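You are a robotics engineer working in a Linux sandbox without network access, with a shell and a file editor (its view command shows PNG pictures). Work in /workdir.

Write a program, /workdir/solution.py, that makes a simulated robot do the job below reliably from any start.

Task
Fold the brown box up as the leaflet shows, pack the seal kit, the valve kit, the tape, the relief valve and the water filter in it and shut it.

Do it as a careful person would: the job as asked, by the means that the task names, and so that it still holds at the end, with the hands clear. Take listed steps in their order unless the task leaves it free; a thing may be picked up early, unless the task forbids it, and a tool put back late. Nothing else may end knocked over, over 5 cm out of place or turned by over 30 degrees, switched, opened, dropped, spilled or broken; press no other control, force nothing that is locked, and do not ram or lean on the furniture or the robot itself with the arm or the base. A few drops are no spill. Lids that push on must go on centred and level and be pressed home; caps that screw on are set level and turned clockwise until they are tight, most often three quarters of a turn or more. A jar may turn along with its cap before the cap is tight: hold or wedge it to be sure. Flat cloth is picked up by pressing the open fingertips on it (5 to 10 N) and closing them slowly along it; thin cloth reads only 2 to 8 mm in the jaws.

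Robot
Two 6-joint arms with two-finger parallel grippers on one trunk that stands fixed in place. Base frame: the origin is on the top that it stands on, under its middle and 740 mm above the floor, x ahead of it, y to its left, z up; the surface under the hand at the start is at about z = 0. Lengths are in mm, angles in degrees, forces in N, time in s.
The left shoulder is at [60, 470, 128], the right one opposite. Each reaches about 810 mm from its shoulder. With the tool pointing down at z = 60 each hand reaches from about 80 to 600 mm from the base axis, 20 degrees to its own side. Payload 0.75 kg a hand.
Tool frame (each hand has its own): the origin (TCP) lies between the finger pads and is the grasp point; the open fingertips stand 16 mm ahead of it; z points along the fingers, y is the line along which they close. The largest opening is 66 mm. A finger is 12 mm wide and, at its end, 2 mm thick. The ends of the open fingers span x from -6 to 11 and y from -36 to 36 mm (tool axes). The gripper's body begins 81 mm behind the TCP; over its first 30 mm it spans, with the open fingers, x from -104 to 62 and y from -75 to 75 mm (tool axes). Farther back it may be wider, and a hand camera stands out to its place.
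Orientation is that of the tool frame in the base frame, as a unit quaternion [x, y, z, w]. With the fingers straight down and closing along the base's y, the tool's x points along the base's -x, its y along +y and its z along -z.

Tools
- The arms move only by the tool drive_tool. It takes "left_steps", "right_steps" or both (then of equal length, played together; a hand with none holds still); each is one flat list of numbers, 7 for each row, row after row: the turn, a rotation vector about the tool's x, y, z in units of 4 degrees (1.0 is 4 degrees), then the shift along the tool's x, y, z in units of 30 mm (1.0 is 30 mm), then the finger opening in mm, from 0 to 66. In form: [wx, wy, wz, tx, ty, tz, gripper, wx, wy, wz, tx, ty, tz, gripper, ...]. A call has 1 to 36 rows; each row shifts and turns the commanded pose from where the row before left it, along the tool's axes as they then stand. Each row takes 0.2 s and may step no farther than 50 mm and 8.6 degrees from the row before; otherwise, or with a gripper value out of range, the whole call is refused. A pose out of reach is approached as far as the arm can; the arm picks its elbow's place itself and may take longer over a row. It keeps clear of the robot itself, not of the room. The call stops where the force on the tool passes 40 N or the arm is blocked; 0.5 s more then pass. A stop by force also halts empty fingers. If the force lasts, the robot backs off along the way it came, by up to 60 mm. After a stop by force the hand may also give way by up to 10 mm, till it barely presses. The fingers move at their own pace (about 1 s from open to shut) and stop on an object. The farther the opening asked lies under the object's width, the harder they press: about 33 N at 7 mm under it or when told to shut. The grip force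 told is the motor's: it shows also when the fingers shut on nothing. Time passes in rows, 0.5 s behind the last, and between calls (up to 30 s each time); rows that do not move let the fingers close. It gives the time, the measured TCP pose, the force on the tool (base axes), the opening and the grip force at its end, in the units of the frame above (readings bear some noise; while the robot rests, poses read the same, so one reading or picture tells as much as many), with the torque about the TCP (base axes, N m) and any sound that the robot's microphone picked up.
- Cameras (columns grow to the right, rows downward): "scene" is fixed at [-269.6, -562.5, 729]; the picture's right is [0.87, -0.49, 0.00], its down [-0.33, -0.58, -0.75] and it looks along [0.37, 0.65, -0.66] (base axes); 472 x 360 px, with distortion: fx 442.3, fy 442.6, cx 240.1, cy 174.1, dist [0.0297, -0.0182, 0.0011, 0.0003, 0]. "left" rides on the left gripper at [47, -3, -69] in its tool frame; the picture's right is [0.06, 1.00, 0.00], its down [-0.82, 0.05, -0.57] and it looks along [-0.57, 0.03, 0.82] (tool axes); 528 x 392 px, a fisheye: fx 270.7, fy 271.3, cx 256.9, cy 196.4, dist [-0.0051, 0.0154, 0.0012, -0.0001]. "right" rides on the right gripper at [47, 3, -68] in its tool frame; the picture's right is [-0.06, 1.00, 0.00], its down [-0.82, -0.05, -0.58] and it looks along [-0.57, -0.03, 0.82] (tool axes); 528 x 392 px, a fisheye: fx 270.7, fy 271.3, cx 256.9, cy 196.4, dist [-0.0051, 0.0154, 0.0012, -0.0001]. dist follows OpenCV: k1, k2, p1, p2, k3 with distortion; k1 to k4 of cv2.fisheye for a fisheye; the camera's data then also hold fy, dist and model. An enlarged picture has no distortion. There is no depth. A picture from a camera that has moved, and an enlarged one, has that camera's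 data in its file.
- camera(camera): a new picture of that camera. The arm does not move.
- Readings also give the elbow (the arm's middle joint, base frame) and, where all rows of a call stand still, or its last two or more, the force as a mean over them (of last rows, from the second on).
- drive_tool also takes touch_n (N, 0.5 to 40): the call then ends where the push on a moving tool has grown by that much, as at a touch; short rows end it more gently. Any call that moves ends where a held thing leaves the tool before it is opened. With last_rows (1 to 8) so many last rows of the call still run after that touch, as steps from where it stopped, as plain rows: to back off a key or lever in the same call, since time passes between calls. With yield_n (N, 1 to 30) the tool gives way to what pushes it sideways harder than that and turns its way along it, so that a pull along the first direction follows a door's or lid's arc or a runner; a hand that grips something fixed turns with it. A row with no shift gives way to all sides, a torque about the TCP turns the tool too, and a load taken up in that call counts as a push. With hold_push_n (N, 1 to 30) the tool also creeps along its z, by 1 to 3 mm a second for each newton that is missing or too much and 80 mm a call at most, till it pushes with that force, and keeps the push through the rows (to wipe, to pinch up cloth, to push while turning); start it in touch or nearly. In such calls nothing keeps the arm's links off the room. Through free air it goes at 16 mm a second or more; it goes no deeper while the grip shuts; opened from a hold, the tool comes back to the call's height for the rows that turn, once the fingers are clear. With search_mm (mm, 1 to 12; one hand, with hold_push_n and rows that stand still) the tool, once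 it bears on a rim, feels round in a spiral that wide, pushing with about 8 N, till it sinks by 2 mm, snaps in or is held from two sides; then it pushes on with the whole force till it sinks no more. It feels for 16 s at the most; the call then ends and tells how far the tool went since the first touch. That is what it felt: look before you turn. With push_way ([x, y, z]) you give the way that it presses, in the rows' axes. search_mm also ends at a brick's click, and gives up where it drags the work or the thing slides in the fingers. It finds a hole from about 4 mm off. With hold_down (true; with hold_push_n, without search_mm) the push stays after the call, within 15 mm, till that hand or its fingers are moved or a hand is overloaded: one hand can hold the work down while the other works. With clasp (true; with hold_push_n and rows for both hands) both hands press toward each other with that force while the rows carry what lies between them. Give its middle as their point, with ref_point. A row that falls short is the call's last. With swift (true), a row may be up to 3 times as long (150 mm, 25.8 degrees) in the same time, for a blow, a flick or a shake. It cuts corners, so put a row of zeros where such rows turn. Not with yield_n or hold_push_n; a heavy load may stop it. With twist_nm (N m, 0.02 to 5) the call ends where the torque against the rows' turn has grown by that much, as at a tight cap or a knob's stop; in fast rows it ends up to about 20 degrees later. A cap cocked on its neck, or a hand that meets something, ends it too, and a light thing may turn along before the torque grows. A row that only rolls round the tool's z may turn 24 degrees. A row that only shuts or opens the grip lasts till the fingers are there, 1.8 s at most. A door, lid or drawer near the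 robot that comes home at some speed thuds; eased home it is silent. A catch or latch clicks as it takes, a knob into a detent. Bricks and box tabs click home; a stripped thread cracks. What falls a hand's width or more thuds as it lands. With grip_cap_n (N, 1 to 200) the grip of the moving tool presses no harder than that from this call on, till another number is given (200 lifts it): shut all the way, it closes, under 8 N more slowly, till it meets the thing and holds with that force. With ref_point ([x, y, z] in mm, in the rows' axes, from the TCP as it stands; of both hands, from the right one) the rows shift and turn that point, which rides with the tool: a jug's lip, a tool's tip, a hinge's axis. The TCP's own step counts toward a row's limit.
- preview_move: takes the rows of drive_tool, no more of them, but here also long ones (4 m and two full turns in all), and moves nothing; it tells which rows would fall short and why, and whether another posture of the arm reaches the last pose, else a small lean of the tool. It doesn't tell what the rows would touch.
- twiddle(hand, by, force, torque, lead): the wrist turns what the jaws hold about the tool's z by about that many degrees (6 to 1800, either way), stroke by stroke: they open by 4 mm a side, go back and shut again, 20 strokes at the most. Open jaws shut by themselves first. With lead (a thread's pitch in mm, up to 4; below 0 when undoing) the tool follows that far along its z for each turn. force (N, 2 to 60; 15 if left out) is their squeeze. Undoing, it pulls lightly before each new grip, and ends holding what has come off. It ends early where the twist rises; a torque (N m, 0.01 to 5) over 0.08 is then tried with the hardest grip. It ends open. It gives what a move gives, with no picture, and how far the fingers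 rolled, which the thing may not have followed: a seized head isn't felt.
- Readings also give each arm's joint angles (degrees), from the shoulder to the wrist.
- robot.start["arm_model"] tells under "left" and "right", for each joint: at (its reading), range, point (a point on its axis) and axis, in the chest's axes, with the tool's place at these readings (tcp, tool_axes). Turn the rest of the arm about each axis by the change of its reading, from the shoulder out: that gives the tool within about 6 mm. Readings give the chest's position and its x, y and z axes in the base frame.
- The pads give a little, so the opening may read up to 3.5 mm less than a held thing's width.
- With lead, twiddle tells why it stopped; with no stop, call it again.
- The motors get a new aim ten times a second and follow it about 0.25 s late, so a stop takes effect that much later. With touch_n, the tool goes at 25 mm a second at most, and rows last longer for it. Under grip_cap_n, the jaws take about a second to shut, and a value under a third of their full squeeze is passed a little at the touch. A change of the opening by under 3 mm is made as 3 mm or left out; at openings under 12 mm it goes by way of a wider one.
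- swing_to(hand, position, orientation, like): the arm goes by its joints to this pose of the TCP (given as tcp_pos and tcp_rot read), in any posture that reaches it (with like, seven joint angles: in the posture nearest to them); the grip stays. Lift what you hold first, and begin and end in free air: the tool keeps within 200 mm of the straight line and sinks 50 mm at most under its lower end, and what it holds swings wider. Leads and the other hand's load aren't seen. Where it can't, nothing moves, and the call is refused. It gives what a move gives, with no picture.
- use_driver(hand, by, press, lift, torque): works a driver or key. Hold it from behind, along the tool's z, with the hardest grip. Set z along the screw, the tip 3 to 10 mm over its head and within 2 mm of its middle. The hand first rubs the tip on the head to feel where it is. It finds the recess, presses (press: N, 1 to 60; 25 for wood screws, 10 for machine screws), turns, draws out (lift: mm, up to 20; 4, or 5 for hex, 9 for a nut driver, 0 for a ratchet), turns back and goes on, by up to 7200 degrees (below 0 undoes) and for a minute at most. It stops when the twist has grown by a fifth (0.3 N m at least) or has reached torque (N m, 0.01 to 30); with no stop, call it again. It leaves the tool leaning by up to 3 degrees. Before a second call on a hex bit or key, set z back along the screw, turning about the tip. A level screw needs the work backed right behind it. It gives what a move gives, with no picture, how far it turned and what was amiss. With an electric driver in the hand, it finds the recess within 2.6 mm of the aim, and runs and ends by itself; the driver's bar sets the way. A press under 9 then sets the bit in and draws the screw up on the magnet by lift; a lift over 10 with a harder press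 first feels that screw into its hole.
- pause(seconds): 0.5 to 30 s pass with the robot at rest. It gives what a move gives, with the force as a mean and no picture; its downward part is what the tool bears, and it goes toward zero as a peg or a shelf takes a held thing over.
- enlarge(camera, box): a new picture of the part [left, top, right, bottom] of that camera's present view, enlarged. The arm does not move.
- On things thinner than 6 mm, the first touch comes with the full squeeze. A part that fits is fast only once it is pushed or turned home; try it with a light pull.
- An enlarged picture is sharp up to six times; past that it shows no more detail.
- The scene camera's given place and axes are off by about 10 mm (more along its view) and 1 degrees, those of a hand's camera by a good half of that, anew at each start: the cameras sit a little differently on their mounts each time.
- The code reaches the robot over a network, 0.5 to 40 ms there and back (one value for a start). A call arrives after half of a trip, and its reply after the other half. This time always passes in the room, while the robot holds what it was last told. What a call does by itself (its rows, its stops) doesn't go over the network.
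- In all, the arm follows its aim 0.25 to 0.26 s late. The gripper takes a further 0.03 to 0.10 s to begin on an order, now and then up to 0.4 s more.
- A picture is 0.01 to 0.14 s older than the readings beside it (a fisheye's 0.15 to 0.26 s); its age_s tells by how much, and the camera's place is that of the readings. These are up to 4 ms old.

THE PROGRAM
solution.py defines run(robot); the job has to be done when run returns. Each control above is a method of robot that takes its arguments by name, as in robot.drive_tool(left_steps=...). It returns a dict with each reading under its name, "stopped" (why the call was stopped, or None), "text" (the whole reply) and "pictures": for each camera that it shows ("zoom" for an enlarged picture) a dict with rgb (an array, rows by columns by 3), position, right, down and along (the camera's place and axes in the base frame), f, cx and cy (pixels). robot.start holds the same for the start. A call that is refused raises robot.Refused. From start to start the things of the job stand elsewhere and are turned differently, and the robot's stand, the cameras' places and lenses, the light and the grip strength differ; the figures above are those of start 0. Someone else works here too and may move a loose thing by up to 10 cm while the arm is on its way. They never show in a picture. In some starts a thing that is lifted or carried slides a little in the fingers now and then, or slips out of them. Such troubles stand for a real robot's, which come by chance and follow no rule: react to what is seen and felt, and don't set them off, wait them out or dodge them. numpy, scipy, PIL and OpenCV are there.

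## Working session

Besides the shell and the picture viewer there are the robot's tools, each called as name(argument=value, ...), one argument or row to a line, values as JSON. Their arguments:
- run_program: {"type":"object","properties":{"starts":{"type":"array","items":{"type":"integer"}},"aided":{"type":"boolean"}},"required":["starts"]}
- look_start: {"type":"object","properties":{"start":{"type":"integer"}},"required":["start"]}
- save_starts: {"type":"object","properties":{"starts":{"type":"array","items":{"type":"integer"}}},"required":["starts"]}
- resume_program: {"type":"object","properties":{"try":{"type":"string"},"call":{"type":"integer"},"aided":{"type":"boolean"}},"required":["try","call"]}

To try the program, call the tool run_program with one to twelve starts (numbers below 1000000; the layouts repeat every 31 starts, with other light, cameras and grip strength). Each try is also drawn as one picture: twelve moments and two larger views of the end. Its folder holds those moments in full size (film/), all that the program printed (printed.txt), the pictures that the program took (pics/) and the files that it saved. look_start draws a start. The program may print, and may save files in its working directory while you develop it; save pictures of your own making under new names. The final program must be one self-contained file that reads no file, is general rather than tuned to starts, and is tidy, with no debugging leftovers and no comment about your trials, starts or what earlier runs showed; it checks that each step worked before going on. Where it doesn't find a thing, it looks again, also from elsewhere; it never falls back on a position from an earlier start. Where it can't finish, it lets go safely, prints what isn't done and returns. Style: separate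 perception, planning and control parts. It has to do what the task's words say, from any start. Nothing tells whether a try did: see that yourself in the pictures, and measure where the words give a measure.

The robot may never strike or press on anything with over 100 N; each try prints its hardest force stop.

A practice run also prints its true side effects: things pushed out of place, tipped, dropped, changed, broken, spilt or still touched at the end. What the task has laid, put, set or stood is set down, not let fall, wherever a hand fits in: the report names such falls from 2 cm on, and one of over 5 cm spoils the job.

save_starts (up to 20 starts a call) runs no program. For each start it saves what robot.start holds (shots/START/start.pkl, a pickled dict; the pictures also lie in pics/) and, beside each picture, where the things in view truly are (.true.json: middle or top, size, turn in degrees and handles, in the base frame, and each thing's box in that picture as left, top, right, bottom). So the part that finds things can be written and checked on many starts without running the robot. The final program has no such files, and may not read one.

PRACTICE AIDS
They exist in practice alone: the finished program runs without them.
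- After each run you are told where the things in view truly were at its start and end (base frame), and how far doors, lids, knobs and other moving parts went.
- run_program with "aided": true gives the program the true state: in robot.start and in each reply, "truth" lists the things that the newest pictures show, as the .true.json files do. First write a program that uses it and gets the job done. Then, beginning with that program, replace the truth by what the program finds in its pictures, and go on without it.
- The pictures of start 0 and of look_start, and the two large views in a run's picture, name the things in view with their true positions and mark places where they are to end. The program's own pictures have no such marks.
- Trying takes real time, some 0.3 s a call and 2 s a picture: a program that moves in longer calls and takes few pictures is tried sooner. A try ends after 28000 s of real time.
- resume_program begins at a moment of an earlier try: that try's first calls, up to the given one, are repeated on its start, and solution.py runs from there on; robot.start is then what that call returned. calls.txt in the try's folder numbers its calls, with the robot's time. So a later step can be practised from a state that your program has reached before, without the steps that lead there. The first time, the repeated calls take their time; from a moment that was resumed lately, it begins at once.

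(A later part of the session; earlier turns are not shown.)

```bash
cd /workdir && cat src/h_job.py
```

```text
# ======================================================================================
# The job
# ======================================================================================

@dataclass(frozen=True)
class Step:
    """A part of the job: what puts the box in place for it, what does it, and the creases in doubt if it fails."""
    name: str
    place: Callable
    act: Callable
    doubtful: list


class Job:
    """The steps of the leaflet, the packing and the shutting."""

    REAR_SPOTS = [vec(x, y, CARD) for x in (-55, -30, 0, 30, 55) for y in (20, 35, 45)]
    LIFTING_LEANS = (8, 6, -5, 4, 11, 0)
    LOWERING_STYLES = list(itertools.product((1, -1), (10, 0), (0, -10, 10, -20, 20)))
    LOCKED = {"front": 90, "rim": 82, "inner": 98}

    def __init__(self, cell):
        self.cell = cell
        self.mirror = np.sign(cell.back.kinematics.shoulder[1])
        self.far, self.near = ("right", "left") if self.mirror > 0 else ("left", "right")
        self.packed = {}        # places of the spares that are in, in the box's frame

    @property
    def box(self):
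        return self.cell.box

    def expect(self, angles):
        self.cell.room.box = self.box.folded(angles)

    def station(self, x, y, yaw):
        """The box at a place that is given as for a lid that points to the robot's left."""
        yaw = self.box.yaw + wrap(90 - self.mirror * (90 - yaw) - self.box.yaw)
        return replace(self.box, x=x, y=self.mirror * y, yaw=yaw)

    def take_stand(self, styles, motion, spots, press, boxes, spared, folders=None):
        """Brings one hand over the start of a motion while the other presses the base down at one of the spots.

        Gives the hand that is to move and the style of motion that suits it.
        """
        cell, motions, plans = self.cell, [motion(style) for style in styles], []
        for folder in folders or (cell.back, cell.front):
            holder = cell.other(folder)
            holds = pressing_aims(boxes[0], spots, holder.kinematics.shoulder)
            merit, chosen, hold = best_pair(cell.assess(folder, motions, boxes[:1]),
                                            cell.assess(holder, [[aim] for aim in holds], boxes, spared))
            plans.append((merit, chosen, folder, holder, holds[hold]))
            if merit > 12:
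                break
        merit, chosen, folder, holder, hold = max(plans, key=lambda plan: plan[0])
        if merit < -6:
            raise Trouble("the hands have no room to work together")
        cell.approach({folder: motions[chosen][0], holder: hold.moved(20 * Z)})
        self.hold(holder, carried(hold, boxes[0], self.box), press)
        return folder, styles[chosen]

    @staticmethod
    def hold(holder, aim, press):
        holder.follow([aim.moved(3 * Z), aim.moved(ZERO, speed=20), aim.moved(ZERO, force=-press * Z)])

    @staticmethod
    def spots_facing(side):
        """Places on the base in line with a push on the middle of a side."""
        return [PANELS[side].spot(-inside, 0, CARD) for inside in (105, 120, 135, 150)]

    @staticmethod
    def check_grip(arm, name, least=0.8, most=6.0):
        if not least < arm.read("finger_gap") < most:
            raise Trouble(f"the {name} is not between the fingers")

    def work(self, folder, aims, speed=60.0):
        """Moves the folding hand while the holding hand leans against its push."""
        holder = self.cell.other(folder)
        steps = folder.steps_along(aims, speed)
        against = [(holder.q, replace(holder.aim, force=holder.aim.force * Z - aim.force * vec(0.55, 0.55, 0)))
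                   for _, aim in steps]
        return play({folder: steps, holder: against})

    def withdraw(self, heights):
        """Lifts hands straight up to the given heights."""
        play({arm: arm.steps_along([arm.aim.moved(ZERO), arm.aim.moved(max(0, z - arm.aim.point[2]) * Z)], 100)
              for arm, z in heights.items()})

    def lift_edge(self, folder, aims):
        """Runs `lifting_aims` at the height at which the finger feels the table, and lets go."""
        folder.follow([aims[0].moved(5 * Z), aims[0]])
        level = np.clip(folder.miss()[2], -2, 3) * Z
        show(folder, "down")
        self.work(folder, [replace(aims[1], point=aims[1].point + level)])
        show(folder, "push")
        self.work(folder, [replace(aim, point=aim.point + level) for aim in aims[2:]])
        show(folder, "lift")
        self.work(folder, [aim.moved(12 * unit(aims[0].point - aims[1].point)) for aim in aims[:3:-1]], 90)

    def overfold(self, folder, name, style):
        """Pushes a side far over, holds it until the crease has set and backs off along the same way."""
        aims, outward = folding_aims(self.box, name, *style, 156), self.box.axes @ vec(*PANELS[name].outward, 0)
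        folder.follow([aims[0].moved(12 * outward + 12 * Z)], rest=3)
        self.work(folder, [aims[0].moved(7 * outward)] + aims)
        show(folder, "over")
        unloaded = folder.bias
        for _ in range(3):
            self.cell.wait(2)
            folder.trim()
            self.work(folder, aims[-1:])
        show(folder, "held")
        self.expect({name: 91, **{ear: -36 for ear in PANELS if PANELS[ear].parent == name}})
        aims = folding_aims(self.box, name, *style, 156)
        self.work(folder, [aim.moved(4 * outward) for aim in aims[::-3]] + [aims[0].moved(12 * outward + 30 * Z)], 90)
        folder.bias = unloaded

    def draw_out(self):
        """The back hand presses on the flat blank and draws it to where both hands have room for its far side."""
        cell, arm = self.cell, self.cell.back
        for _ in range(3):
            box = self.box
            wish = self.station(np.clip(box.x, 75, 200), np.clip(self.mirror * box.y, 60, 180), 0)
            goal = flat_berth(cell.room, replace(wish, yaw=box.yaw), f"{self.far} side")
            if box.off(goal) < 15 and box.x < goal.x + 9:
                return
            holds = pressing_aims(box, [vec(0, 50, CARD)], arm.kinematics.shoulder)
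            hold = holds[cell.assess(arm, [[aim, carried(aim, box, goal)] for aim in holds])[0].argmax()]
            cell.approach({arm: hold.moved(20 * Z), cell.front: cell.resting(cell.front)})
            self.hold(arm, hold, 18)
            there = carried(hold, box, goal)
            arm.follow([replace(there, force=6 * unit(there.point - hold.point) - 18 * Z)], 30, rest=2)
            show(arm, "drawn")
            self.withdraw({arm: 90})
            cell.room.box = goal
            cell.measure(slack=12)

    def lift_side(self, name):
        cell, outward = self.cell, self.box.axes @ vec(*PANELS[name].outward, 0)

        def lifting(side, lean=8):
            return lifting_aims(self.box, name, name, side, 50, (19, 15), lean)

        def motion(side):
            """With room for the soft arms to be commanded toward each other, and to spring there if the edge slips."""
            aims = lifting(side)
            return [aims[0].moved(28 * Z), *aims[::3], aims[6].moved(-36 * outward)]

        folder, side = self.take_stand((1, -1), motion, self.spots_facing(name), 27, [self.box], [], [cell.back])
        cell.measure()
        for lean in self.LIFTING_LEANS:
            self.lift_edge(folder, lifting(side, lean))
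            self.expect({name: 19})
            cell.measure([name])
            if self.box.angles[name] > 11:
                self.withdraw({cell.front: 25, folder: 60})
                return
        raise Trouble(f"the {name} does not rise")

    def fold_side(self, name):
        """Leaflet step 2."""
        cell = self.cell
        if self.box.angles[name] < 11:
            self.lift_side(name)

        def motion(style):
            aims = folding_aims(self.box, name, *style, 156)[::3]
            return [aims[0].moved(12 * self.box.axes @ vec(*PANELS[name].outward, 0) + 28 * Z)] + aims

        folder, style = self.take_stand(list(itertools.product((0, -15, 15), (1, -1))), motion, self.spots_facing(name),
                                        27, [self.box, self.box.folded({name: 156})], [])
        for enough in (82, 62, 62):
            self.overfold(folder, name, style)
            cell.measure([name])
            if self.box.angles[name] > enough:
                self.expect({name: 92})
                self.withdraw({cell.other(folder): 25, folder: 75})
                return
        raise Trouble(f"the {name} does not stand")

    def fold_ear(self, name):
        """Leaflet step 3."""
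        cell, wall = self.cell, PANELS[name].parent
        up = vec(*PANELS[wall].outward, 0)

        def plan(index):
            box = self.box.folded({name: max(0, self.box.angles[name])})
            grip = pinching_aims(box, name, [PANELS[name].spot(44, 0) + 7 * up], -up)[index]
            out, inner = box.directions(name)
            return (grip.moved(-24 * inner - 8 * out, gap=OPEN), replace(grip, gap=40.0),
                    [carried(grip, box, there, name) for there in passing(box, {name: 154}, 23)])

        def motion(index):
            astride, _, turning = plan(index)
            return [astride.backed(40)] + turning[:1] + turning[2::4]

        spots = [vec(x, y, CARD) for x in (-45, 0, 45) for y in (-165, -110, -50, 0, 50, 110)]
        folder, index = self.take_stand(range(10), motion, spots, 18,
                                        [self.box.folded({name: angle}) for angle in (0, 154)], STANDING)
        astride, grip, turning = plan(index)
        folder.follow([astride.backed(30), astride, grip])
        folder.grip(0, grip_cap_n=10)
        show(folder, "grip")
        self.expect({name: (max(0, self.box.angles[name]) + 45) % 135})     # where to feel for it next, if it is lost
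        self.check_grip(folder, name)
        level = np.clip(folder.miss()[2], 0, 5)
        turning = [aim.moved((level + 2.5) * sin(aim.box.angles[name]) * Z) for aim in turning]
        self.work(folder, turning)
        cell.wait(6)
        show(folder, "held")
        self.check_grip(folder, name)
        self.expect({name: 89})
        folder.follow([aim for aim in turning[::-1] if aim.box.angles[name] > 88])
        folder.grip(26, grip_cap_n=200)
        folder.follow([folder.aim.backed(45)], 100)
        self.withdraw({cell.other(folder): 25})
        cell.measure()

    def lift_front(self):
        """Leaflet step 4."""
        cell = self.cell
        if sliding_room(cell.room, self.box, vec(self.box.x, self.box.y, self.box.yaw)[None], FRONT)[0] < 6:
            self.slide_to(170, 200, 0, FRONT, 6)

        def lifting(box, side, lean=8):
            if box.point("inner", free_edge("inner"))[2] < 11:
                return lifting_aims(box.folded({"front": 0}), "front", "inner", side, 42, (14, 9), lean)
            return lifting_aims(box, "front", "inner", side, 84, (5, 0), 26, OPEN)

        def motion(side):
            aims = lifting(self.box, side)
            return [aims[0].moved(25 * Z)] + aims[::4] + lifting(self.box.folded({"front": 9}), side)[::4]

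        folder, side = self.take_stand((1, -1), motion, self.REAR_SPOTS, 22, [self.box], STANDING, [cell.front])
        for lean in self.LIFTING_LEANS:
            self.lift_edge(folder, lifting(self.box, side, lean))
            self.expect({"front": 40 if folder.gap else 9})
            cell.measure(["front"])
            if self.box.angles["front"] > 30:
                self.withdraw({cell.back: 70, folder: 75})
                return
        raise Trouble("the front wall does not rise")

    def roll_front(self):
        """Leaflet steps 5 and 6."""
        cell, outward = self.cell, self.box.axes @ -Y

        def motion(side):
            return [rolling_aims(self.box, side)[0].moved(16 * outward + 5 * Z)] + rolling_aims(self.box, side)[::3]

        folder, side = self.take_stand((1, -1), motion, self.REAR_SPOTS, 22, [self.box], STANDING, [cell.front])
        cell.measure([], ["front"])
        aims = rolling_aims(self.box, side)
        folder.follow([aims[0].moved(7 * outward)])
        self.work(folder, aims[:6])
        self.work(folder, aims[6:], 30)
        show(folder, "rolled")
        self.expect(self.LOCKED)
        clicks = 0
        for lean in (0, 9) * 5:
            if clicks < 2:
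                clicks += folder.follow([latching_aim(self.box, side, lean)], 8, rest=2).count("click")
                show(folder, lean)
        folder.grip(30)
        self.withdraw({cell.back: 70, folder: 70})
        cell.measure(["front"] if clicks < 2 else [])
        if self.box.angles["front"] < 82:
            self.expect({"rim": 45, "inner": 55})
            raise Trouble("the tabs have not clicked home")
        self.expect(self.LOCKED)

    def take_front(self):
        """The front hand pinches the double wall."""
        cell, arm = self.cell, self.cell.front

        def motion(side):
            grip = Aim(self.box.at(0, -78, 28), across(self.box, "front", 2, side), 30.0)
            return [grip.backed(40), grip]

        side = cell.choose(arm, (1, -1), motion)
        cell.approach({arm: motion(side)[0]})
        arm.follow(motion(side))
        arm.grip(0)
        self.check_grip(arm, "front wall", 5, 13)
        return motion(side)[1]

    def draw_lid_up(self):
        """The back hand takes the lid of the rocked box by its flap and swings it up."""
        cell, holder, folder = self.cell, self.cell.front, self.cell.back

        def motion(style):
            aims = drawing_aims(self.box, *style)
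            return [aims[0].backed(40)] + aims

        style = cell.choose(folder, list(itertools.product((0, -60, 60), range(10), (18, 28))), motion)
        cell.approach({folder: motion(style)[0]}, ["back"])
        grip, *aims = drawing_aims(self.box, *style)
        folder.follow([grip])
        folder.grip(0)
        show(folder, "grip")
        self.check_grip(folder, "flap")
        together({folder: aims, holder: [replace(carried(holder.aim, self.box, aim.box), force=aim.force * vec(-1, -1, 0))
                                         for aim in aims]}, 70)
        cell.wait(5)
        show(folder, "up")
        self.check_grip(folder, "flap")
        self.release_panel(folder, "flap", {"back": 42, "lid": self.box.angles["lid"], "flap": 0})

    def raise_back(self):
        """Leaflet step 7. The front hand keeps hold of the box and rocks it, which takes the lid off the table."""
        cell, holder = self.cell, self.cell.front
        cell.travel({cell.back: cell.resting(cell.back)})
        hold, level = replace(self.take_front(), gap=None), self.box
        cell.room.box = level.tipped(-20, "front")
        try:
            holder.follow([carried(hold, level, self.box)], 15)
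            show(holder, "rocked")
            self.draw_lid_up()
        except Trouble:
            cell.let_go(cell.back)
            cell.room.box = level
            raise
        finally:
            holder.follow([hold], 30)
        holder.grip(30)
        self.withdraw({holder: 70})
< truncated lines 327-360 >
...room.box = folder.aim.box
        folder.grip(30)
        folder.follow([folder.aim.backed(32)])
        show(folder, "off")

    def raise_wing(self, name):
        cell, folder, box = self.cell, self.cell.back, self.box
        stages, out = passing(box, {name: 116}, 19), PANELS[name].outward[0]
        grips = [replace(grip, gap=50.0) for grip in
                 pinching_aims(box, name, [vec(out * 134, 257, 0)], -Y, -out * vec(-8, 0, 6, 13, 25))]
        grip = grips[cell.choose(folder, range(len(grips)), lambda index: [grips[index].backed(40)] + [
            carried(grips[index], box, there, name) for there in stages[::3]])]
        cell.travel({folder: grip.backed(40)})
        folder.trim()
        self.turn_panel(folder, name, grip, stages, 4, {name: 65})

    def fold_wing(self, name):
        """Leaflet step 8, first half."""
        self.press_base()
        if self.box.angles[name] < 50:
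            self.raise_wing(name)
        cell, folder = self.cell, self.cell.back
        aims = creasing_aims(self.box, name, *cell.choose(folder, list(itertools.product((1, -1), (2, 8))),
                                                          lambda style: creasing_aims(self.box, name, *style)))
        cell.travel({folder: aims[0]})
        folder.trim()
        self.work(folder, aims[:4])
        show(folder, "swept")
        self.work(folder, aims[4:])
        cell.wait(6)
        show(folder, f"flat {folder.read('finger_gap')} {folder.read('finger_force')}")
        self.check_grip(folder, name, most=9)
        folder.grip(22)
        self.work(folder, [aim.moved(ZERO) for aim in aims[3::-1]])
        show(folder, "out")
        self.expect({name: 101})
        cell.measure([name], ["back", "lid"])
        if self.box.angles[name] < 80:
            raise Trouble(f"the {name} has sprung back")

    def fold_flap(self):
        """Leaflet step 8, second half. The lid is laid back meanwhile, which spares the wrist."""
        self.press_base()
        cell, folder, box = self.cell, self.cell.back, self.box

        def plan(style):
            along, index, back = style
            grip = pinching_aims(box, "flap", [vec(along, 316, 0)], -Y, (0, -18, 18))[index]
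            return replace(grip, gap=50.0), passing(box, {"flap": 112, "back": back}, 16)

        def motion(style):
            grip, stages = plan(style)
            return [grip.backed(40)] + [carried(grip, box, there, "flap") for there in stages[::3]]

        grip, stages = plan(cell.choose(folder, list(itertools.product((0, -45, 45), range(6), (32, 22, 12))), motion))
        cell.travel({folder: grip.backed(40)})
        folder.trim()
        self.turn_panel(folder, "flap", grip, stages, 6, {"flap": 62, "back": box.angles["back"]})
        cell.measure(["lid"])
        if self.box.angles["flap"] < 35:
            raise Trouble("the flap has sprung back")
        cell.front.follow([cell.front.aim.moved(ZERO), cell.front.aim.backed(40)])
        cell.travel({folder: cell.resting(folder)})

    def reach_for(self, name, place):
        """Brings the open front hand over a spare and looks again from there; gives the aim to take it at."""
        cell, arm = self.cell, self.cell.front

        def taking(side):
            return taking_aim(place, cell.room.level(place), side, min(OPEN, SPARES[name].size[1] + 20),
                              arm.kinematics.shoulder)

        for _ in range(4):
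            place = replace(place, yaw=self.box.yaw + 90) if name == "tape" else place
            side = cell.choose(arm, (1, -1), lambda side: [taking(side).backed(75), taking(side).backed(40)], HINGES)
            cell.travel({arm: taking(side).backed(75, gap=OPEN)})
            arm.trim()
            cell.wait()
            seen = cell.spot_spare(name, [cell.look(arm)], place, 110)
            if not seen:
                place = cell.hunt_spare(name)
                continue
            before, place = place, replace(seen, yaw=place.yaw + (name != "tape") * wrap(seen.yaw - place.yaw, 180))
            if place.off(before) < 25:
                return taking(side)
        raise Trouble(f"the {name} does not stay under the hand")

    def stow(self, name):
        """Carries the held spare to its berth and sets it down; gives the berth in the base frame."""
        cell, arm, width = self.cell, self.cell.front, SPARES[name].size[1]
        berth = free_berth(name, self.packed)

        def motion(side):
            put = taking_aim(self.box.carrying(berth), CARD, side, width + 8, arm.kinematics.shoulder)
            return [put.backed(by, gap=None) for by in (70, 12, 0)]

        for _ in range(3):
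            planned, arm.load = self.box, None
            side = cell.choose(arm, (1, -1), lambda side: [replace(aim, gap=width + 8) for aim in motion(side)], HINGES)
            arm.load = SPARES[name]
            cell.travel({arm: motion(side)[0]})
            cell.measure(slack=2)
            self.check_grip(arm, name, width - 8, width + 8)
            if self.box.off(planned) < 12:
                break
        self.set_down(motion(side)[2])
        return self.box.carrying(berth)

    def set_down(self, put):
        """From above the aim, the front hand lowers its load there and leaves it."""
        arm = self.cell.front
        arm.trim()
        arm.follow([put.backed(70), put.backed(12)])
        arm.trim()
        arm.follow([put], 20)
        gap, arm.load = min(OPEN, arm.read("finger_gap") + 10), None
        show(arm, "put", "x")
        arm.grip(gap, grip_cap_n=200)
        arm.follow([put.backed(70)], 100, rest=1)

    def pack(self, name):
        cell, arm, width = self.cell, self.cell.front, SPARES[name].size[1]
        place = cell.find_spare(name)
        if wall_room(name, self.box.within(place)) < 0:
            take = self.reach_for(name, place)
            arm.follow([take.backed(40), take.backed(25), replace(take, speed=40)], 100)
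            arm.grip(0, grip_cap_n=20)
            show(arm, "took", "x")
            self.check_grip(arm, name, width - 8, width + 8)
            arm.load = SPARES[name]
            arm.shift(50 * Z, 100, gap=None)
            try:
                berth = self.stow(name)
            except Trouble:
                if arm.load and arm.grip(0) > width - 8:
                    arm.shift(max(0, 70 - arm.aim.point[2]) * Z, gap=None)
                    cell.travel({arm: take.backed(70, gap=None)})
                    self.set_down(replace(take, gap=None))
                raise
            place = cell.spot_spare(name, [cell.look(arm)], berth, 20, 0.35) or cell.hunt_spare(name)
            if not cell.room.holds(place):
                raise Trouble(f"the {name} is not in the box")
        self.packed[name] = self.box.within(place)

    def tuck_lid(self):
        """The back hand lowers the lid; the front hand backs the box up, then bends the flap in."""
        cell, presser, tucker = self.cell, self.cell.back, self.cell.front
        cell.travel({tucker: cell.resting(tucker)})
        cell.measure([], ["back", "lid"])

        def lowering():
            return passing(self.box, {"back": 90}, 5) + passing(self.box.folded({"back": 90}), {"lid": 64}, 9)[1:]

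        def tucking():
            bending = passing(lowering()[-1], {"flap": 112}, 7)
            return bending + passing(bending[-1], {"lid": 80, "flap": 104}, 5)[1:]

        def stop(style):
            return Aim(self.box.at(0, -89, 38), self.box.axes @ facing(turn(X, style[0]) @ -Z, style[1] * X), 50.0)

        stand = cell.choose(tucker, list(itertools.product((45, 38, 56, 31), (1, -1))), lambda style: [
            replace(stop(style), box=lowering()[-1])] + tucking_aims(tucking(), stop(style).tool)[::3])
        style = cell.choose(presser, self.LOWERING_STYLES, lambda style: lowering_aims(lowering(), *style))
        behind = 20 * self.box.axes @ Y + 22 * (self.box.lid_slope > 90) * Z
        cell.approach({presser: lowering_aims(lowering(), *style)[0].moved(behind), tucker: stop(stand).backed(20)})
        tucker.follow([stop(stand)], 40)
        aims = lowering_aims(lowering(), *style)
        for part in (aims[:5], aims[5:9], aims[9:12], aims[12:]):
            presser.follow(part, 40)
            show(presser, "part")
            presser.trim()
        cell.room.box = lowering()[-1]
        tucker.follow([stop(stand).backed(40), tucking_aims(tucking(), tucker.aim.tool)[0].backed(35)])
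        tucker.trim()
        cell.measure([], ["lid", "flap"])
        aims = tucking_aims(tucking(), tucker.aim.tool)
        tucker.follow(aims[:7], 25)
        show(tucker, "tucked")
        together({tucker: aims[7:], presser: lowering_aims(tucking()[7:], *style)}, 20)
        show(presser, "in")
        tucker.shift(-30 * self.box.axes @ Y + 15 * Z)
        self.expect({"back": 90, "lid": 84, "flap": 92})
        return style

    def shut(self):
        """Leaflet step 9."""
        cell, presser = self.cell, self.cell.back

        def home(style):
            return lowering_aims([self.box.folded({"back": 90, "lid": 91})], *style)[0]

        if self.box.lid_slope < 167:
            style = self.tuck_lid()
        else:
            style = cell.choose(presser, self.LOWERING_STYLES, lambda style: [home(style)])
            cell.approach({presser: home(style).moved(65 * Z + 8 * self.box.axes @ Y)})
            presser.shift(-40 * Z)
        for push in (0, 5):
            presser.follow([replace(home(style), force=home(style).force - push * Z)], 20, rest=2)
            show(presser, "home")
            if presser.miss()[2] < 1.5:
                break
        self.expect({"back": 89, "lid": 91, "flap": 90})
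        presser.follow([presser.aim.moved(ZERO), presser.aim.backed(70)], 30)
        cell.rest()
        cell.wait(5)
        cell.measure(["lid"])
        if self.box.lid_slope < 175:
            raise Trouble("the lid is not down")

    def slide_to(self, x, y, yaw, rising, slack):
        """Takes the box by its far side and slides it to where the `rising` panels have room, unless it is about there."""
        cell, arm, wall = self.cell, self.cell.back, f"{self.far} side"
        goal = berth(cell.room, self.station(x, y, yaw), STANDING + rising)
        if self.box.off(goal) < slack:
            return
        places = sliding_way(cell.room, goal, [name for name in HINGES
                                               if self.box.point(name, PANELS[name].spot(30, 0))[2] > 4])

        def motion(index):
            grip = pinching_aims(self.box, wall, [PANELS[wall].spot(31, along) for along in (0, -30, 30)],
                                 -vec(*PANELS[wall].outward, 0))[index]
            return [grip.backed(45), grip] + [carried(grip, self.box, there.folded({wall: 94}), wall) for there in places]

        index = cell.assess(arm, [motion(index) for index in range(30)])[0].argmax()
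        cell.approach({arm: motion(index)[0], cell.front: cell.resting(cell.front)})
        above, grip, *way = motion(index)
        arm.follow([above.backed(-10), grip])
        arm.grip(0)
        self.check_grip(arm, wall)
        arm.follow([aim.moved(Z, gap=None) for aim in (grip, *way)], 70)
        show(arm, "slid")
        arm.grip(grip.gap)
        cell.room.box = goal
        arm.follow([arm.aim.backed(45)], 100)
        cell.measure(slack=8)
        if self.box.off(goal) > 16:
            raise Trouble("the box has not come along")

    def carry_to(self, x, y, yaw, slack):
        """Takes the box by its front wall and slides it to a place, unless it is within the slack of it."""
        cell, arm = self.cell, self.cell.front
        goal = berth(cell.room, self.station(x, y, yaw), HINGES)
        if self.box.off(goal) < slack:
            return
        cell.let_go(arm)
        cell.travel({cell.back: cell.resting(cell.back)})
        self.take_front()
        for _ in range(3):
            arm.follow([carried(arm.aim, self.box, there) for there in sliding_way(cell.room, goal, HINGES)], 30)
            cell.room.box = goal
            cell.measure(slack=8)
            if self.box.off(goal) < 7:
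                break
        arm.grip(30)
        self.withdraw({arm: 70})
        cell.measure([], ["back", "lid"])
        if self.box.off(goal) > 20:
            raise Trouble("the box has not come along")

    def steps(self):
        near, far = self.near, self.far
        ears = [f"{near} front ear", f"{near} back ear", f"{far} back ear", f"{far} front ear"]
        clear_of_mast = partial(self.slide_to, 168, 220, 0, [])
        clear_of_arm = partial(self.slide_to, 175, 30, 5, HINGES)
        turned, square = partial(self.carry_to, 170, 36, 11), partial(self.carry_to, 175, 30, 4)
        return [Step(f"fold the {far} side up", self.draw_out, partial(self.fold_side, f"{far} side"), [f"{far} side"]),
                Step(f"fold the {near} side up", partial(clear_of_mast, 12), partial(self.fold_side, f"{near} side"),
                     [f"{near} side"]),
                *[Step(f"fold the {ear} in", partial(clear_of_mast, 40), partial(self.fold_ear, ear), []) for ear in ears],
                Step("fold the front wall up", partial(clear_of_mast, 50), self.lift_front, ["front"]),
                Step("roll the front wall over and lock it", partial(clear_of_arm, 15), self.roll_front, FRONT),
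                Step("fold the back wall up", partial(clear_of_arm, 15), self.raise_back, ["lid"]),
                *[Step(f"fold the {side} wing in", partial(turned, slack), partial(self.fold_wing, f"{side} wing"),
                       ["lid", f"{side} wing"]) for side, slack in ((near, 11), (far, 20))],
                Step("fold the flap in", partial(square, 12), self.fold_flap, ["lid"]),
                *[Step(f"pack the {name}", partial(square, 22), partial(self.pack, name), []) for name in SPARES],
                Step("shut the lid", partial(square, 25), self.shut, ["lid"])]

    def attempt(self, step, tries=5):
        """Runs a step. Where it fails, lets go, looks at the box and runs it again."""
        for left in reversed(range(tries)):
            try:
                step.place()
                return step.act()
            except Trouble as trouble:
                trace(trouble)
                if not left:
                    raise
                print(f"Trying again: {trouble}.")
                self.cell.let_go(*self.cell.arms.values())
                self.cell.measure(step.doubtful, slack=8)


def run(robot):
    cell = Cell(robot)
    undone = ["fold the box", "pack it", "shut it"]
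    try:
        cell.get_ready()
        job = Job(cell)
        undone = [step.name for step in job.steps()]
        for step in job.steps():
            job.attempt(step)
            undone.remove(step.name)
        print("The box is folded, packed and shut.")
    except Trouble as trouble:
        cell.let_go(*cell.arms.values())
        with suppress(Trouble):
            cell.rest()
        print(f"Stopped because {trouble}. Not done: {'; '.join(undone)}.")
```

```bash
cd /workdir && sed -n 325,362p src/h_job.py; cat src/f_control.py
```

```text
        holder.grip(30)
        self.withdraw({holder: 70})
        cell.measure(["lid"], slack=8)
        if self.box.angles["back"] < 15 or self.box.lid_slope < 32:
            raise Trouble("the back wall does not stand")

    def press_base(self):
        """The front hand holds the box down near its back wall, leaning out of the other hand's way."""
        cell, arm, box = self.cell, self.cell.front, self.box
        if arm.aim.force[2] < -20:
            return
        holds = [aim for aim in pressing_aims(box, [vec(0, 60, CARD)], arm.kinematics.shoulder)
                 if aim.tool[:, 2] @ box.axes @ Y > 0.33]
        hold = holds[cell.assess(arm, [[aim] for aim in holds], spared=HINGES)[0].argmax()]
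        cell.approach({arm: hold.backed(40)})
        self.hold(arm, carried(hold, box, self.box), 31)
        cell.measure([], ["back", "lid"])

    def turn_panel(self, folder, name, grip, stages, seconds, resting):
        """Pinches a panel, takes it through the stages, holds it there and lets it go where it rests."""
        box = self.box
        folder.follow([grip])
        folder.grip(0)
        show(folder, "grip")
        self.check_grip(folder, name)
        self.work(folder, [carried(grip, box, there, name) for there in stages])
        self.cell.wait(seconds)
        show(folder, "held")
        self.check_grip(folder, name)
        self.release_panel(folder, name, resting)

    def release_panel(self, folder, name, resting):
        """Takes a held panel to where it rests and lets it go."""
        held = folder.aim
        folder.follow([carried(held, held.box, there, name) for there in passing(held.box, resting, 8)])
        self.cell.room.box = folder.aim.box
        folder.grip(30)
        folder.follow([folder.aim.backed(32)])


# ======================================================================================
# Control
# ======================================================================================

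class Link:
    """The calls to the robot, and its latest readings."""

    def __init__(self, robot):
        self.robot = robot
        self.readings = robot.start
        self.arms = []

    def call(self, name, **arguments):
        try:
            reply = getattr(self.robot, name)(**arguments)
        except self.robot.Refused as refusal:
            raise Trouble(f"{name} was refused: {refusal}") from refusal
        if "left_tcp_pos" in reply:
            self.readings = reply
        return reply


class Arm:
    """Moves one hand to true poses, allowing for the errors, sag and friction of its soft joints."""

    WEIGHTS = vec(22.7, 14.2, 9.4, -1.7)                # N, to go with Kinematics.weight_levers
    SAG = vec(0, 0.14, 0.11, 0.3, 0.3, 0)               # degrees for each N m of weight
    GIVE = vec(0.7, 0.125, 0.135, 0.4, 0.8, 3.0)        # degrees for each N m of push
    LAG = vec(0.28, 0.38, 0.55, 0.18, 0.15, 0.35)       # degrees that friction holds a joint back
    LOADED_LAG = vec(0, 0.035, 0, 0, 0, 0)              # the same for each N m of weight

    def __init__(self, link, hand):
        self.link, self.hand = link, hand
        link.arms.append(self)
        start = link.readings
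        self.kinematics = Kinematics(start["arm_model"][hand], vec(*start["chest position"]))
        self.errors = ArmErrors()
        tcp, tool = self.read_pose()
        camera = View(hand, start["pictures"][hand])
        self.mount = (camera.position - tcp) @ tool, tool.T @ camera.axes
        self.gap, self.load = OPEN, None
        self.restart()

    def restart(self, tool=None):
        """Takes the arm as it stands. A stop leaves the robot commanding about that place, and the same `tool`."""
        self.q = self.joints()
        self.aim = self.pose()
        self.lead, self.bias = np.zeros(6), np.zeros(6)
        tcp, standing = self.command(self.q, ZERO, TIP)
        self.commanded = tcp, standing if tool is None else tool
        self.in_step = False

    def read(self, name):
        return self.link.readings[f"{self.hand}_{name}"]

    def read_pose(self):
        return vec(*self.read("tcp_pos")), Rotation.from_quat(self.read("tcp_rot")).as_matrix()

    def read_joints(self):
        rounded = np.array(self.read("joint angles"))[Kinematics.REAL_JOINTS] * self.kinematics.signs
        return self.kinematics.inverse(*self.read_pose(), rounded)

    def joints(self):
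        return self.read_joints() + self.errors.joints

    def aim_of(self, q, contact=TIP):
        tcp, tool = self.kinematics.forward(q)
        return Aim(tcp + self.errors.base + tool @ contact, tool, contact=contact)

    def pose(self, contact=TIP):
        """Where the hand truly is."""
        return self.aim_of(self.joints(), contact)

    def miss(self):
        """From the last aim to where its point truly is."""
        return self.pose(self.aim.contact).point - self.aim.point

    def joints_for(self, aims, near=None):
        return self.kinematics.inverse(np.array([aim.tcp for aim in aims]) - self.errors.base,
                                       np.array([aim.tool for aim in aims]), near)

    def balls(self, q=None, gap=None):
        centres, radii = arm_balls(self.kinematics, self.joints() if q is None else q,
                                   self.read("finger_gap") if gap is None else gap, self.load)
        return centres + self.errors.base, radii

    def as_read(self, points):
        """About where the robot itself takes these points of the arm to be."""
        shoulder = self.kinematics.shoulder
        return (points - self.errors.base - shoulder) @ turn(Z, self.errors.joints[0]) + shoulder

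    def command(self, q, force, contact):
        """The pose to ask for so that the joints come to rest at q and push with the force."""
        weight = self.kinematics.weight_levers(q) @ self.WEIGHTS
        return self.kinematics.forward(
            q - self.errors.joints - self.bias - self.SAG * weight
            + self.lead * (self.LAG + self.LOADED_LAG * np.abs(weight))
            + self.GIVE * self.kinematics.torques(q, contact, force))

    def advance(self, q, aim):
        """Takes one small step as commanded; gives its shift and turn in the tool's former axes."""
        self.lead = np.clip(self.lead + (q - self.q) / 0.08, -1, 1)
        self.q, self.aim = q, aim
        self.gap = self.gap if aim.gap is None else aim.gap
        (tcp, tool), self.commanded = self.commanded, self.command(q, aim.force, aim.contact)
        return (self.commanded[0] - tcp) @ tool, to_rotvec(tool.T @ self.commanded[1])

    def step_counts(self, aims, speed):
        """How many rows it takes from aim to aim at so many mm a second."""
        counts = []
        for last, aim in zip([self.aim] + aims, aims):
            pace = aim.speed or speed
            counts.append(1 + int(max(np.linalg.norm(aim.point - last.tcp - last.tool @ aim.contact) / (0.2 * pace),
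                                      np.linalg.norm(to_rotvec(last.tool.T @ aim.tool)) / min(7.0, 0.3 * pace),
                                      np.linalg.norm(aim.force - last.force) / 6)))
        return counts

    def steps_along(self, aims, speed=60.0, counts=None):
        """Steps that run straight from aim to aim."""
        steps = []
        for last, aim, count in zip([self.aim] + aims, aims, counts or self.step_counts(aims, speed)):
            start, twist = last.tcp + last.tool @ aim.contact, to_rotvec(last.tool.T @ aim.tool)
            for share in np.arange(1, count + 1) / count:
                steps.append(replace(aim, point=start + share * (aim.point - start),
                                     tool=last.tool @ from_rotvec(share * twist),
                                     force=last.force + share * (aim.force - last.force)))
        joints = self.joints_for(steps, self.q)
        if self.kinematics.room(joints).min() < min(0, self.kinematics.room(self.q)) - 1:
            raise Trouble(f"the {self.hand} arm does not reach")
        return list(zip(joints, steps))

    def steps_through(self, way, gap=None):
        """Steps that run through a list of joint angles, easing in and out."""
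        way = np.array(way)
        change = np.abs(np.diff(way, axis=0))
        length = np.r_[0, np.cumsum(np.linalg.norm(change / vec(4.5, 5, 7, 8, 9, 8), axis=1) + 1e-6)]
        pace = np.ones(int(length[-1]) + 3)
        pace[[0, -2, -1]] = 0.5, 0.6, 0.25
        along = np.cumsum(pace) / pace.sum() * length[-1]
        joints = np.array([np.interp(along, length, way[:, k]) for k in range(6)]).T
        return [(q, replace(self.aim_of(q), gap=gap)) for q in joints]

    def follow(self, aims, speed=60.0, rest=0, **options):
        return play({self: self.steps_along(aims, speed)}, rest, **options)

    def shift(self, by, speed=60.0, rest=0, **changes):
        return self.follow([self.aim.moved(by, **changes)], speed, rest)

    def grip(self, gap, **options):
        """Moves the fingers only; gives the opening that they come to."""
        play({self: [(self.q, replace(self.aim, gap=gap))]}, **options)
        return self.read("finger_gap")

    def trim(self):
        """In free air: takes what the joints are still off by into all further commands."""
        off = self.joints() - self.q
        self.bias = np.clip(self.bias + 0.8 * off, -1.5, 1.5)
        self.q = self.joints()

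    def swing(self, q):
        """Goes there by the robot's own joint move, after which its command is known exactly."""
        self.lead, self.bias = np.sign(q - self.joints()), np.zeros(6)
        tcp, tool = self.command(q, ZERO, TIP)
        like = np.insert(q * self.kinematics.signs, 2, 0)
        reply = self.link.call("swing_to", hand=self.hand, position=tcp.tolist(), like=like.tolist(),
                               orientation=Rotation.from_matrix(tool).as_quat().tolist())
        self.q, self.aim, self.commanded, self.in_step = q, self.aim_of(q), (tcp, tool), True
        if reply["stopped"]:
            self.restart()
            raise Trouble(reply["stopped"])


def play(steps, rest=0, leeway=12.0, **options):
    """Runs steps for one arm or for both together, then so many still rows; gives the replies' text.

    Card that comes free of the fingers stops both arms, and so does a row that falls short. The steps then
    go on, unless a load was lost or rows have fallen short by more than the leeway in all.
    """
    link, count = next(iter(steps)).link, max(map(len, steps.values())) + rest
    steps = {arm: own + own[-1:] * (count - len(own)) for arm, own in steps.items()}
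    rows, step_of_row, states = {arm: [] for arm in steps}, [], []
    for index in range(count):
        moves = {arm: arm.advance(*own[index]) for arm, own in steps.items()}
        parts = 1 + int(max(max(np.linalg.norm(shift) / 48, np.linalg.norm(twist) / 8.4)
                            for shift, twist in moves.values()))
        step_of_row += [index] * parts
        states.append([(arm.q, arm.aim, arm.lead, arm.gap, arm.commanded) for arm in link.arms])
        for arm, (shift, twist) in moves.items():
            rows[arm] += [[*(twist / parts / 4), *(shift / parts / 30 @ from_rotvec(twist * k / parts)), arm.gap]
                          for k in range(parts)]
    text = ""
    for first in range(0, len(step_of_row), 36):
        batch = {f"{arm.hand}_steps": np.ravel(own[first:first + 36]).tolist() for arm, own in rows.items()}
        reply = link.call("drive_tool", **batch, **options)
        text, stopped = text + reply["text"], reply["stopped"]
        if not stopped and "out of reach" not in reply["text"]:
            continue
        row = re.search(r"(?:stopped in|the arm can:) rows? (\d+)", reply["text"])
        index = step_of_row[:first + (int(row.group(1)) if row else 36)][-1]
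        for arm, state in zip(link.arms, states[index]):
            arm.q, arm.aim, arm.lead, arm.gap, arm.commanded = state
            arm.in_step = False
        if stopped:
            left = {arm: steps[arm][index:] if arm in steps else [(arm.q, arm.aim)] for arm in link.arms}
            for arm in link.arms:
                arm.restart(arm.commanded[1])
            if "left the tool" not in stopped:
                raise Trouble(stopped)
            if any(arm.load for arm in steps):
                raise Trouble("a thing has slipped from the fingers")
        else:
            left = {arm: own[index + 1:] for arm, own in steps.items() if index + 1 < count}
            short = re.search(r"short by ([\d.]+) mm and ([\d.]+)", reply["text"])
            leeway -= max(1.0, sum(map(float, short.groups()))) if short else 7
            if leeway < 0:
                raise Trouble("a move fell short")
        return text + (play(left, leeway=leeway) if left else "")
    return text


def together(ways, speed=60.0):
    """Takes both hands through equally many aims, so that they reach each pair at the same time."""
    counts = np.max([arm.step_counts(aims, speed) for arm, aims in ways.items()], 0).tolist()
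    return play({arm: arm.steps_along(aims, counts=counts) for arm, aims in ways.items()})
```

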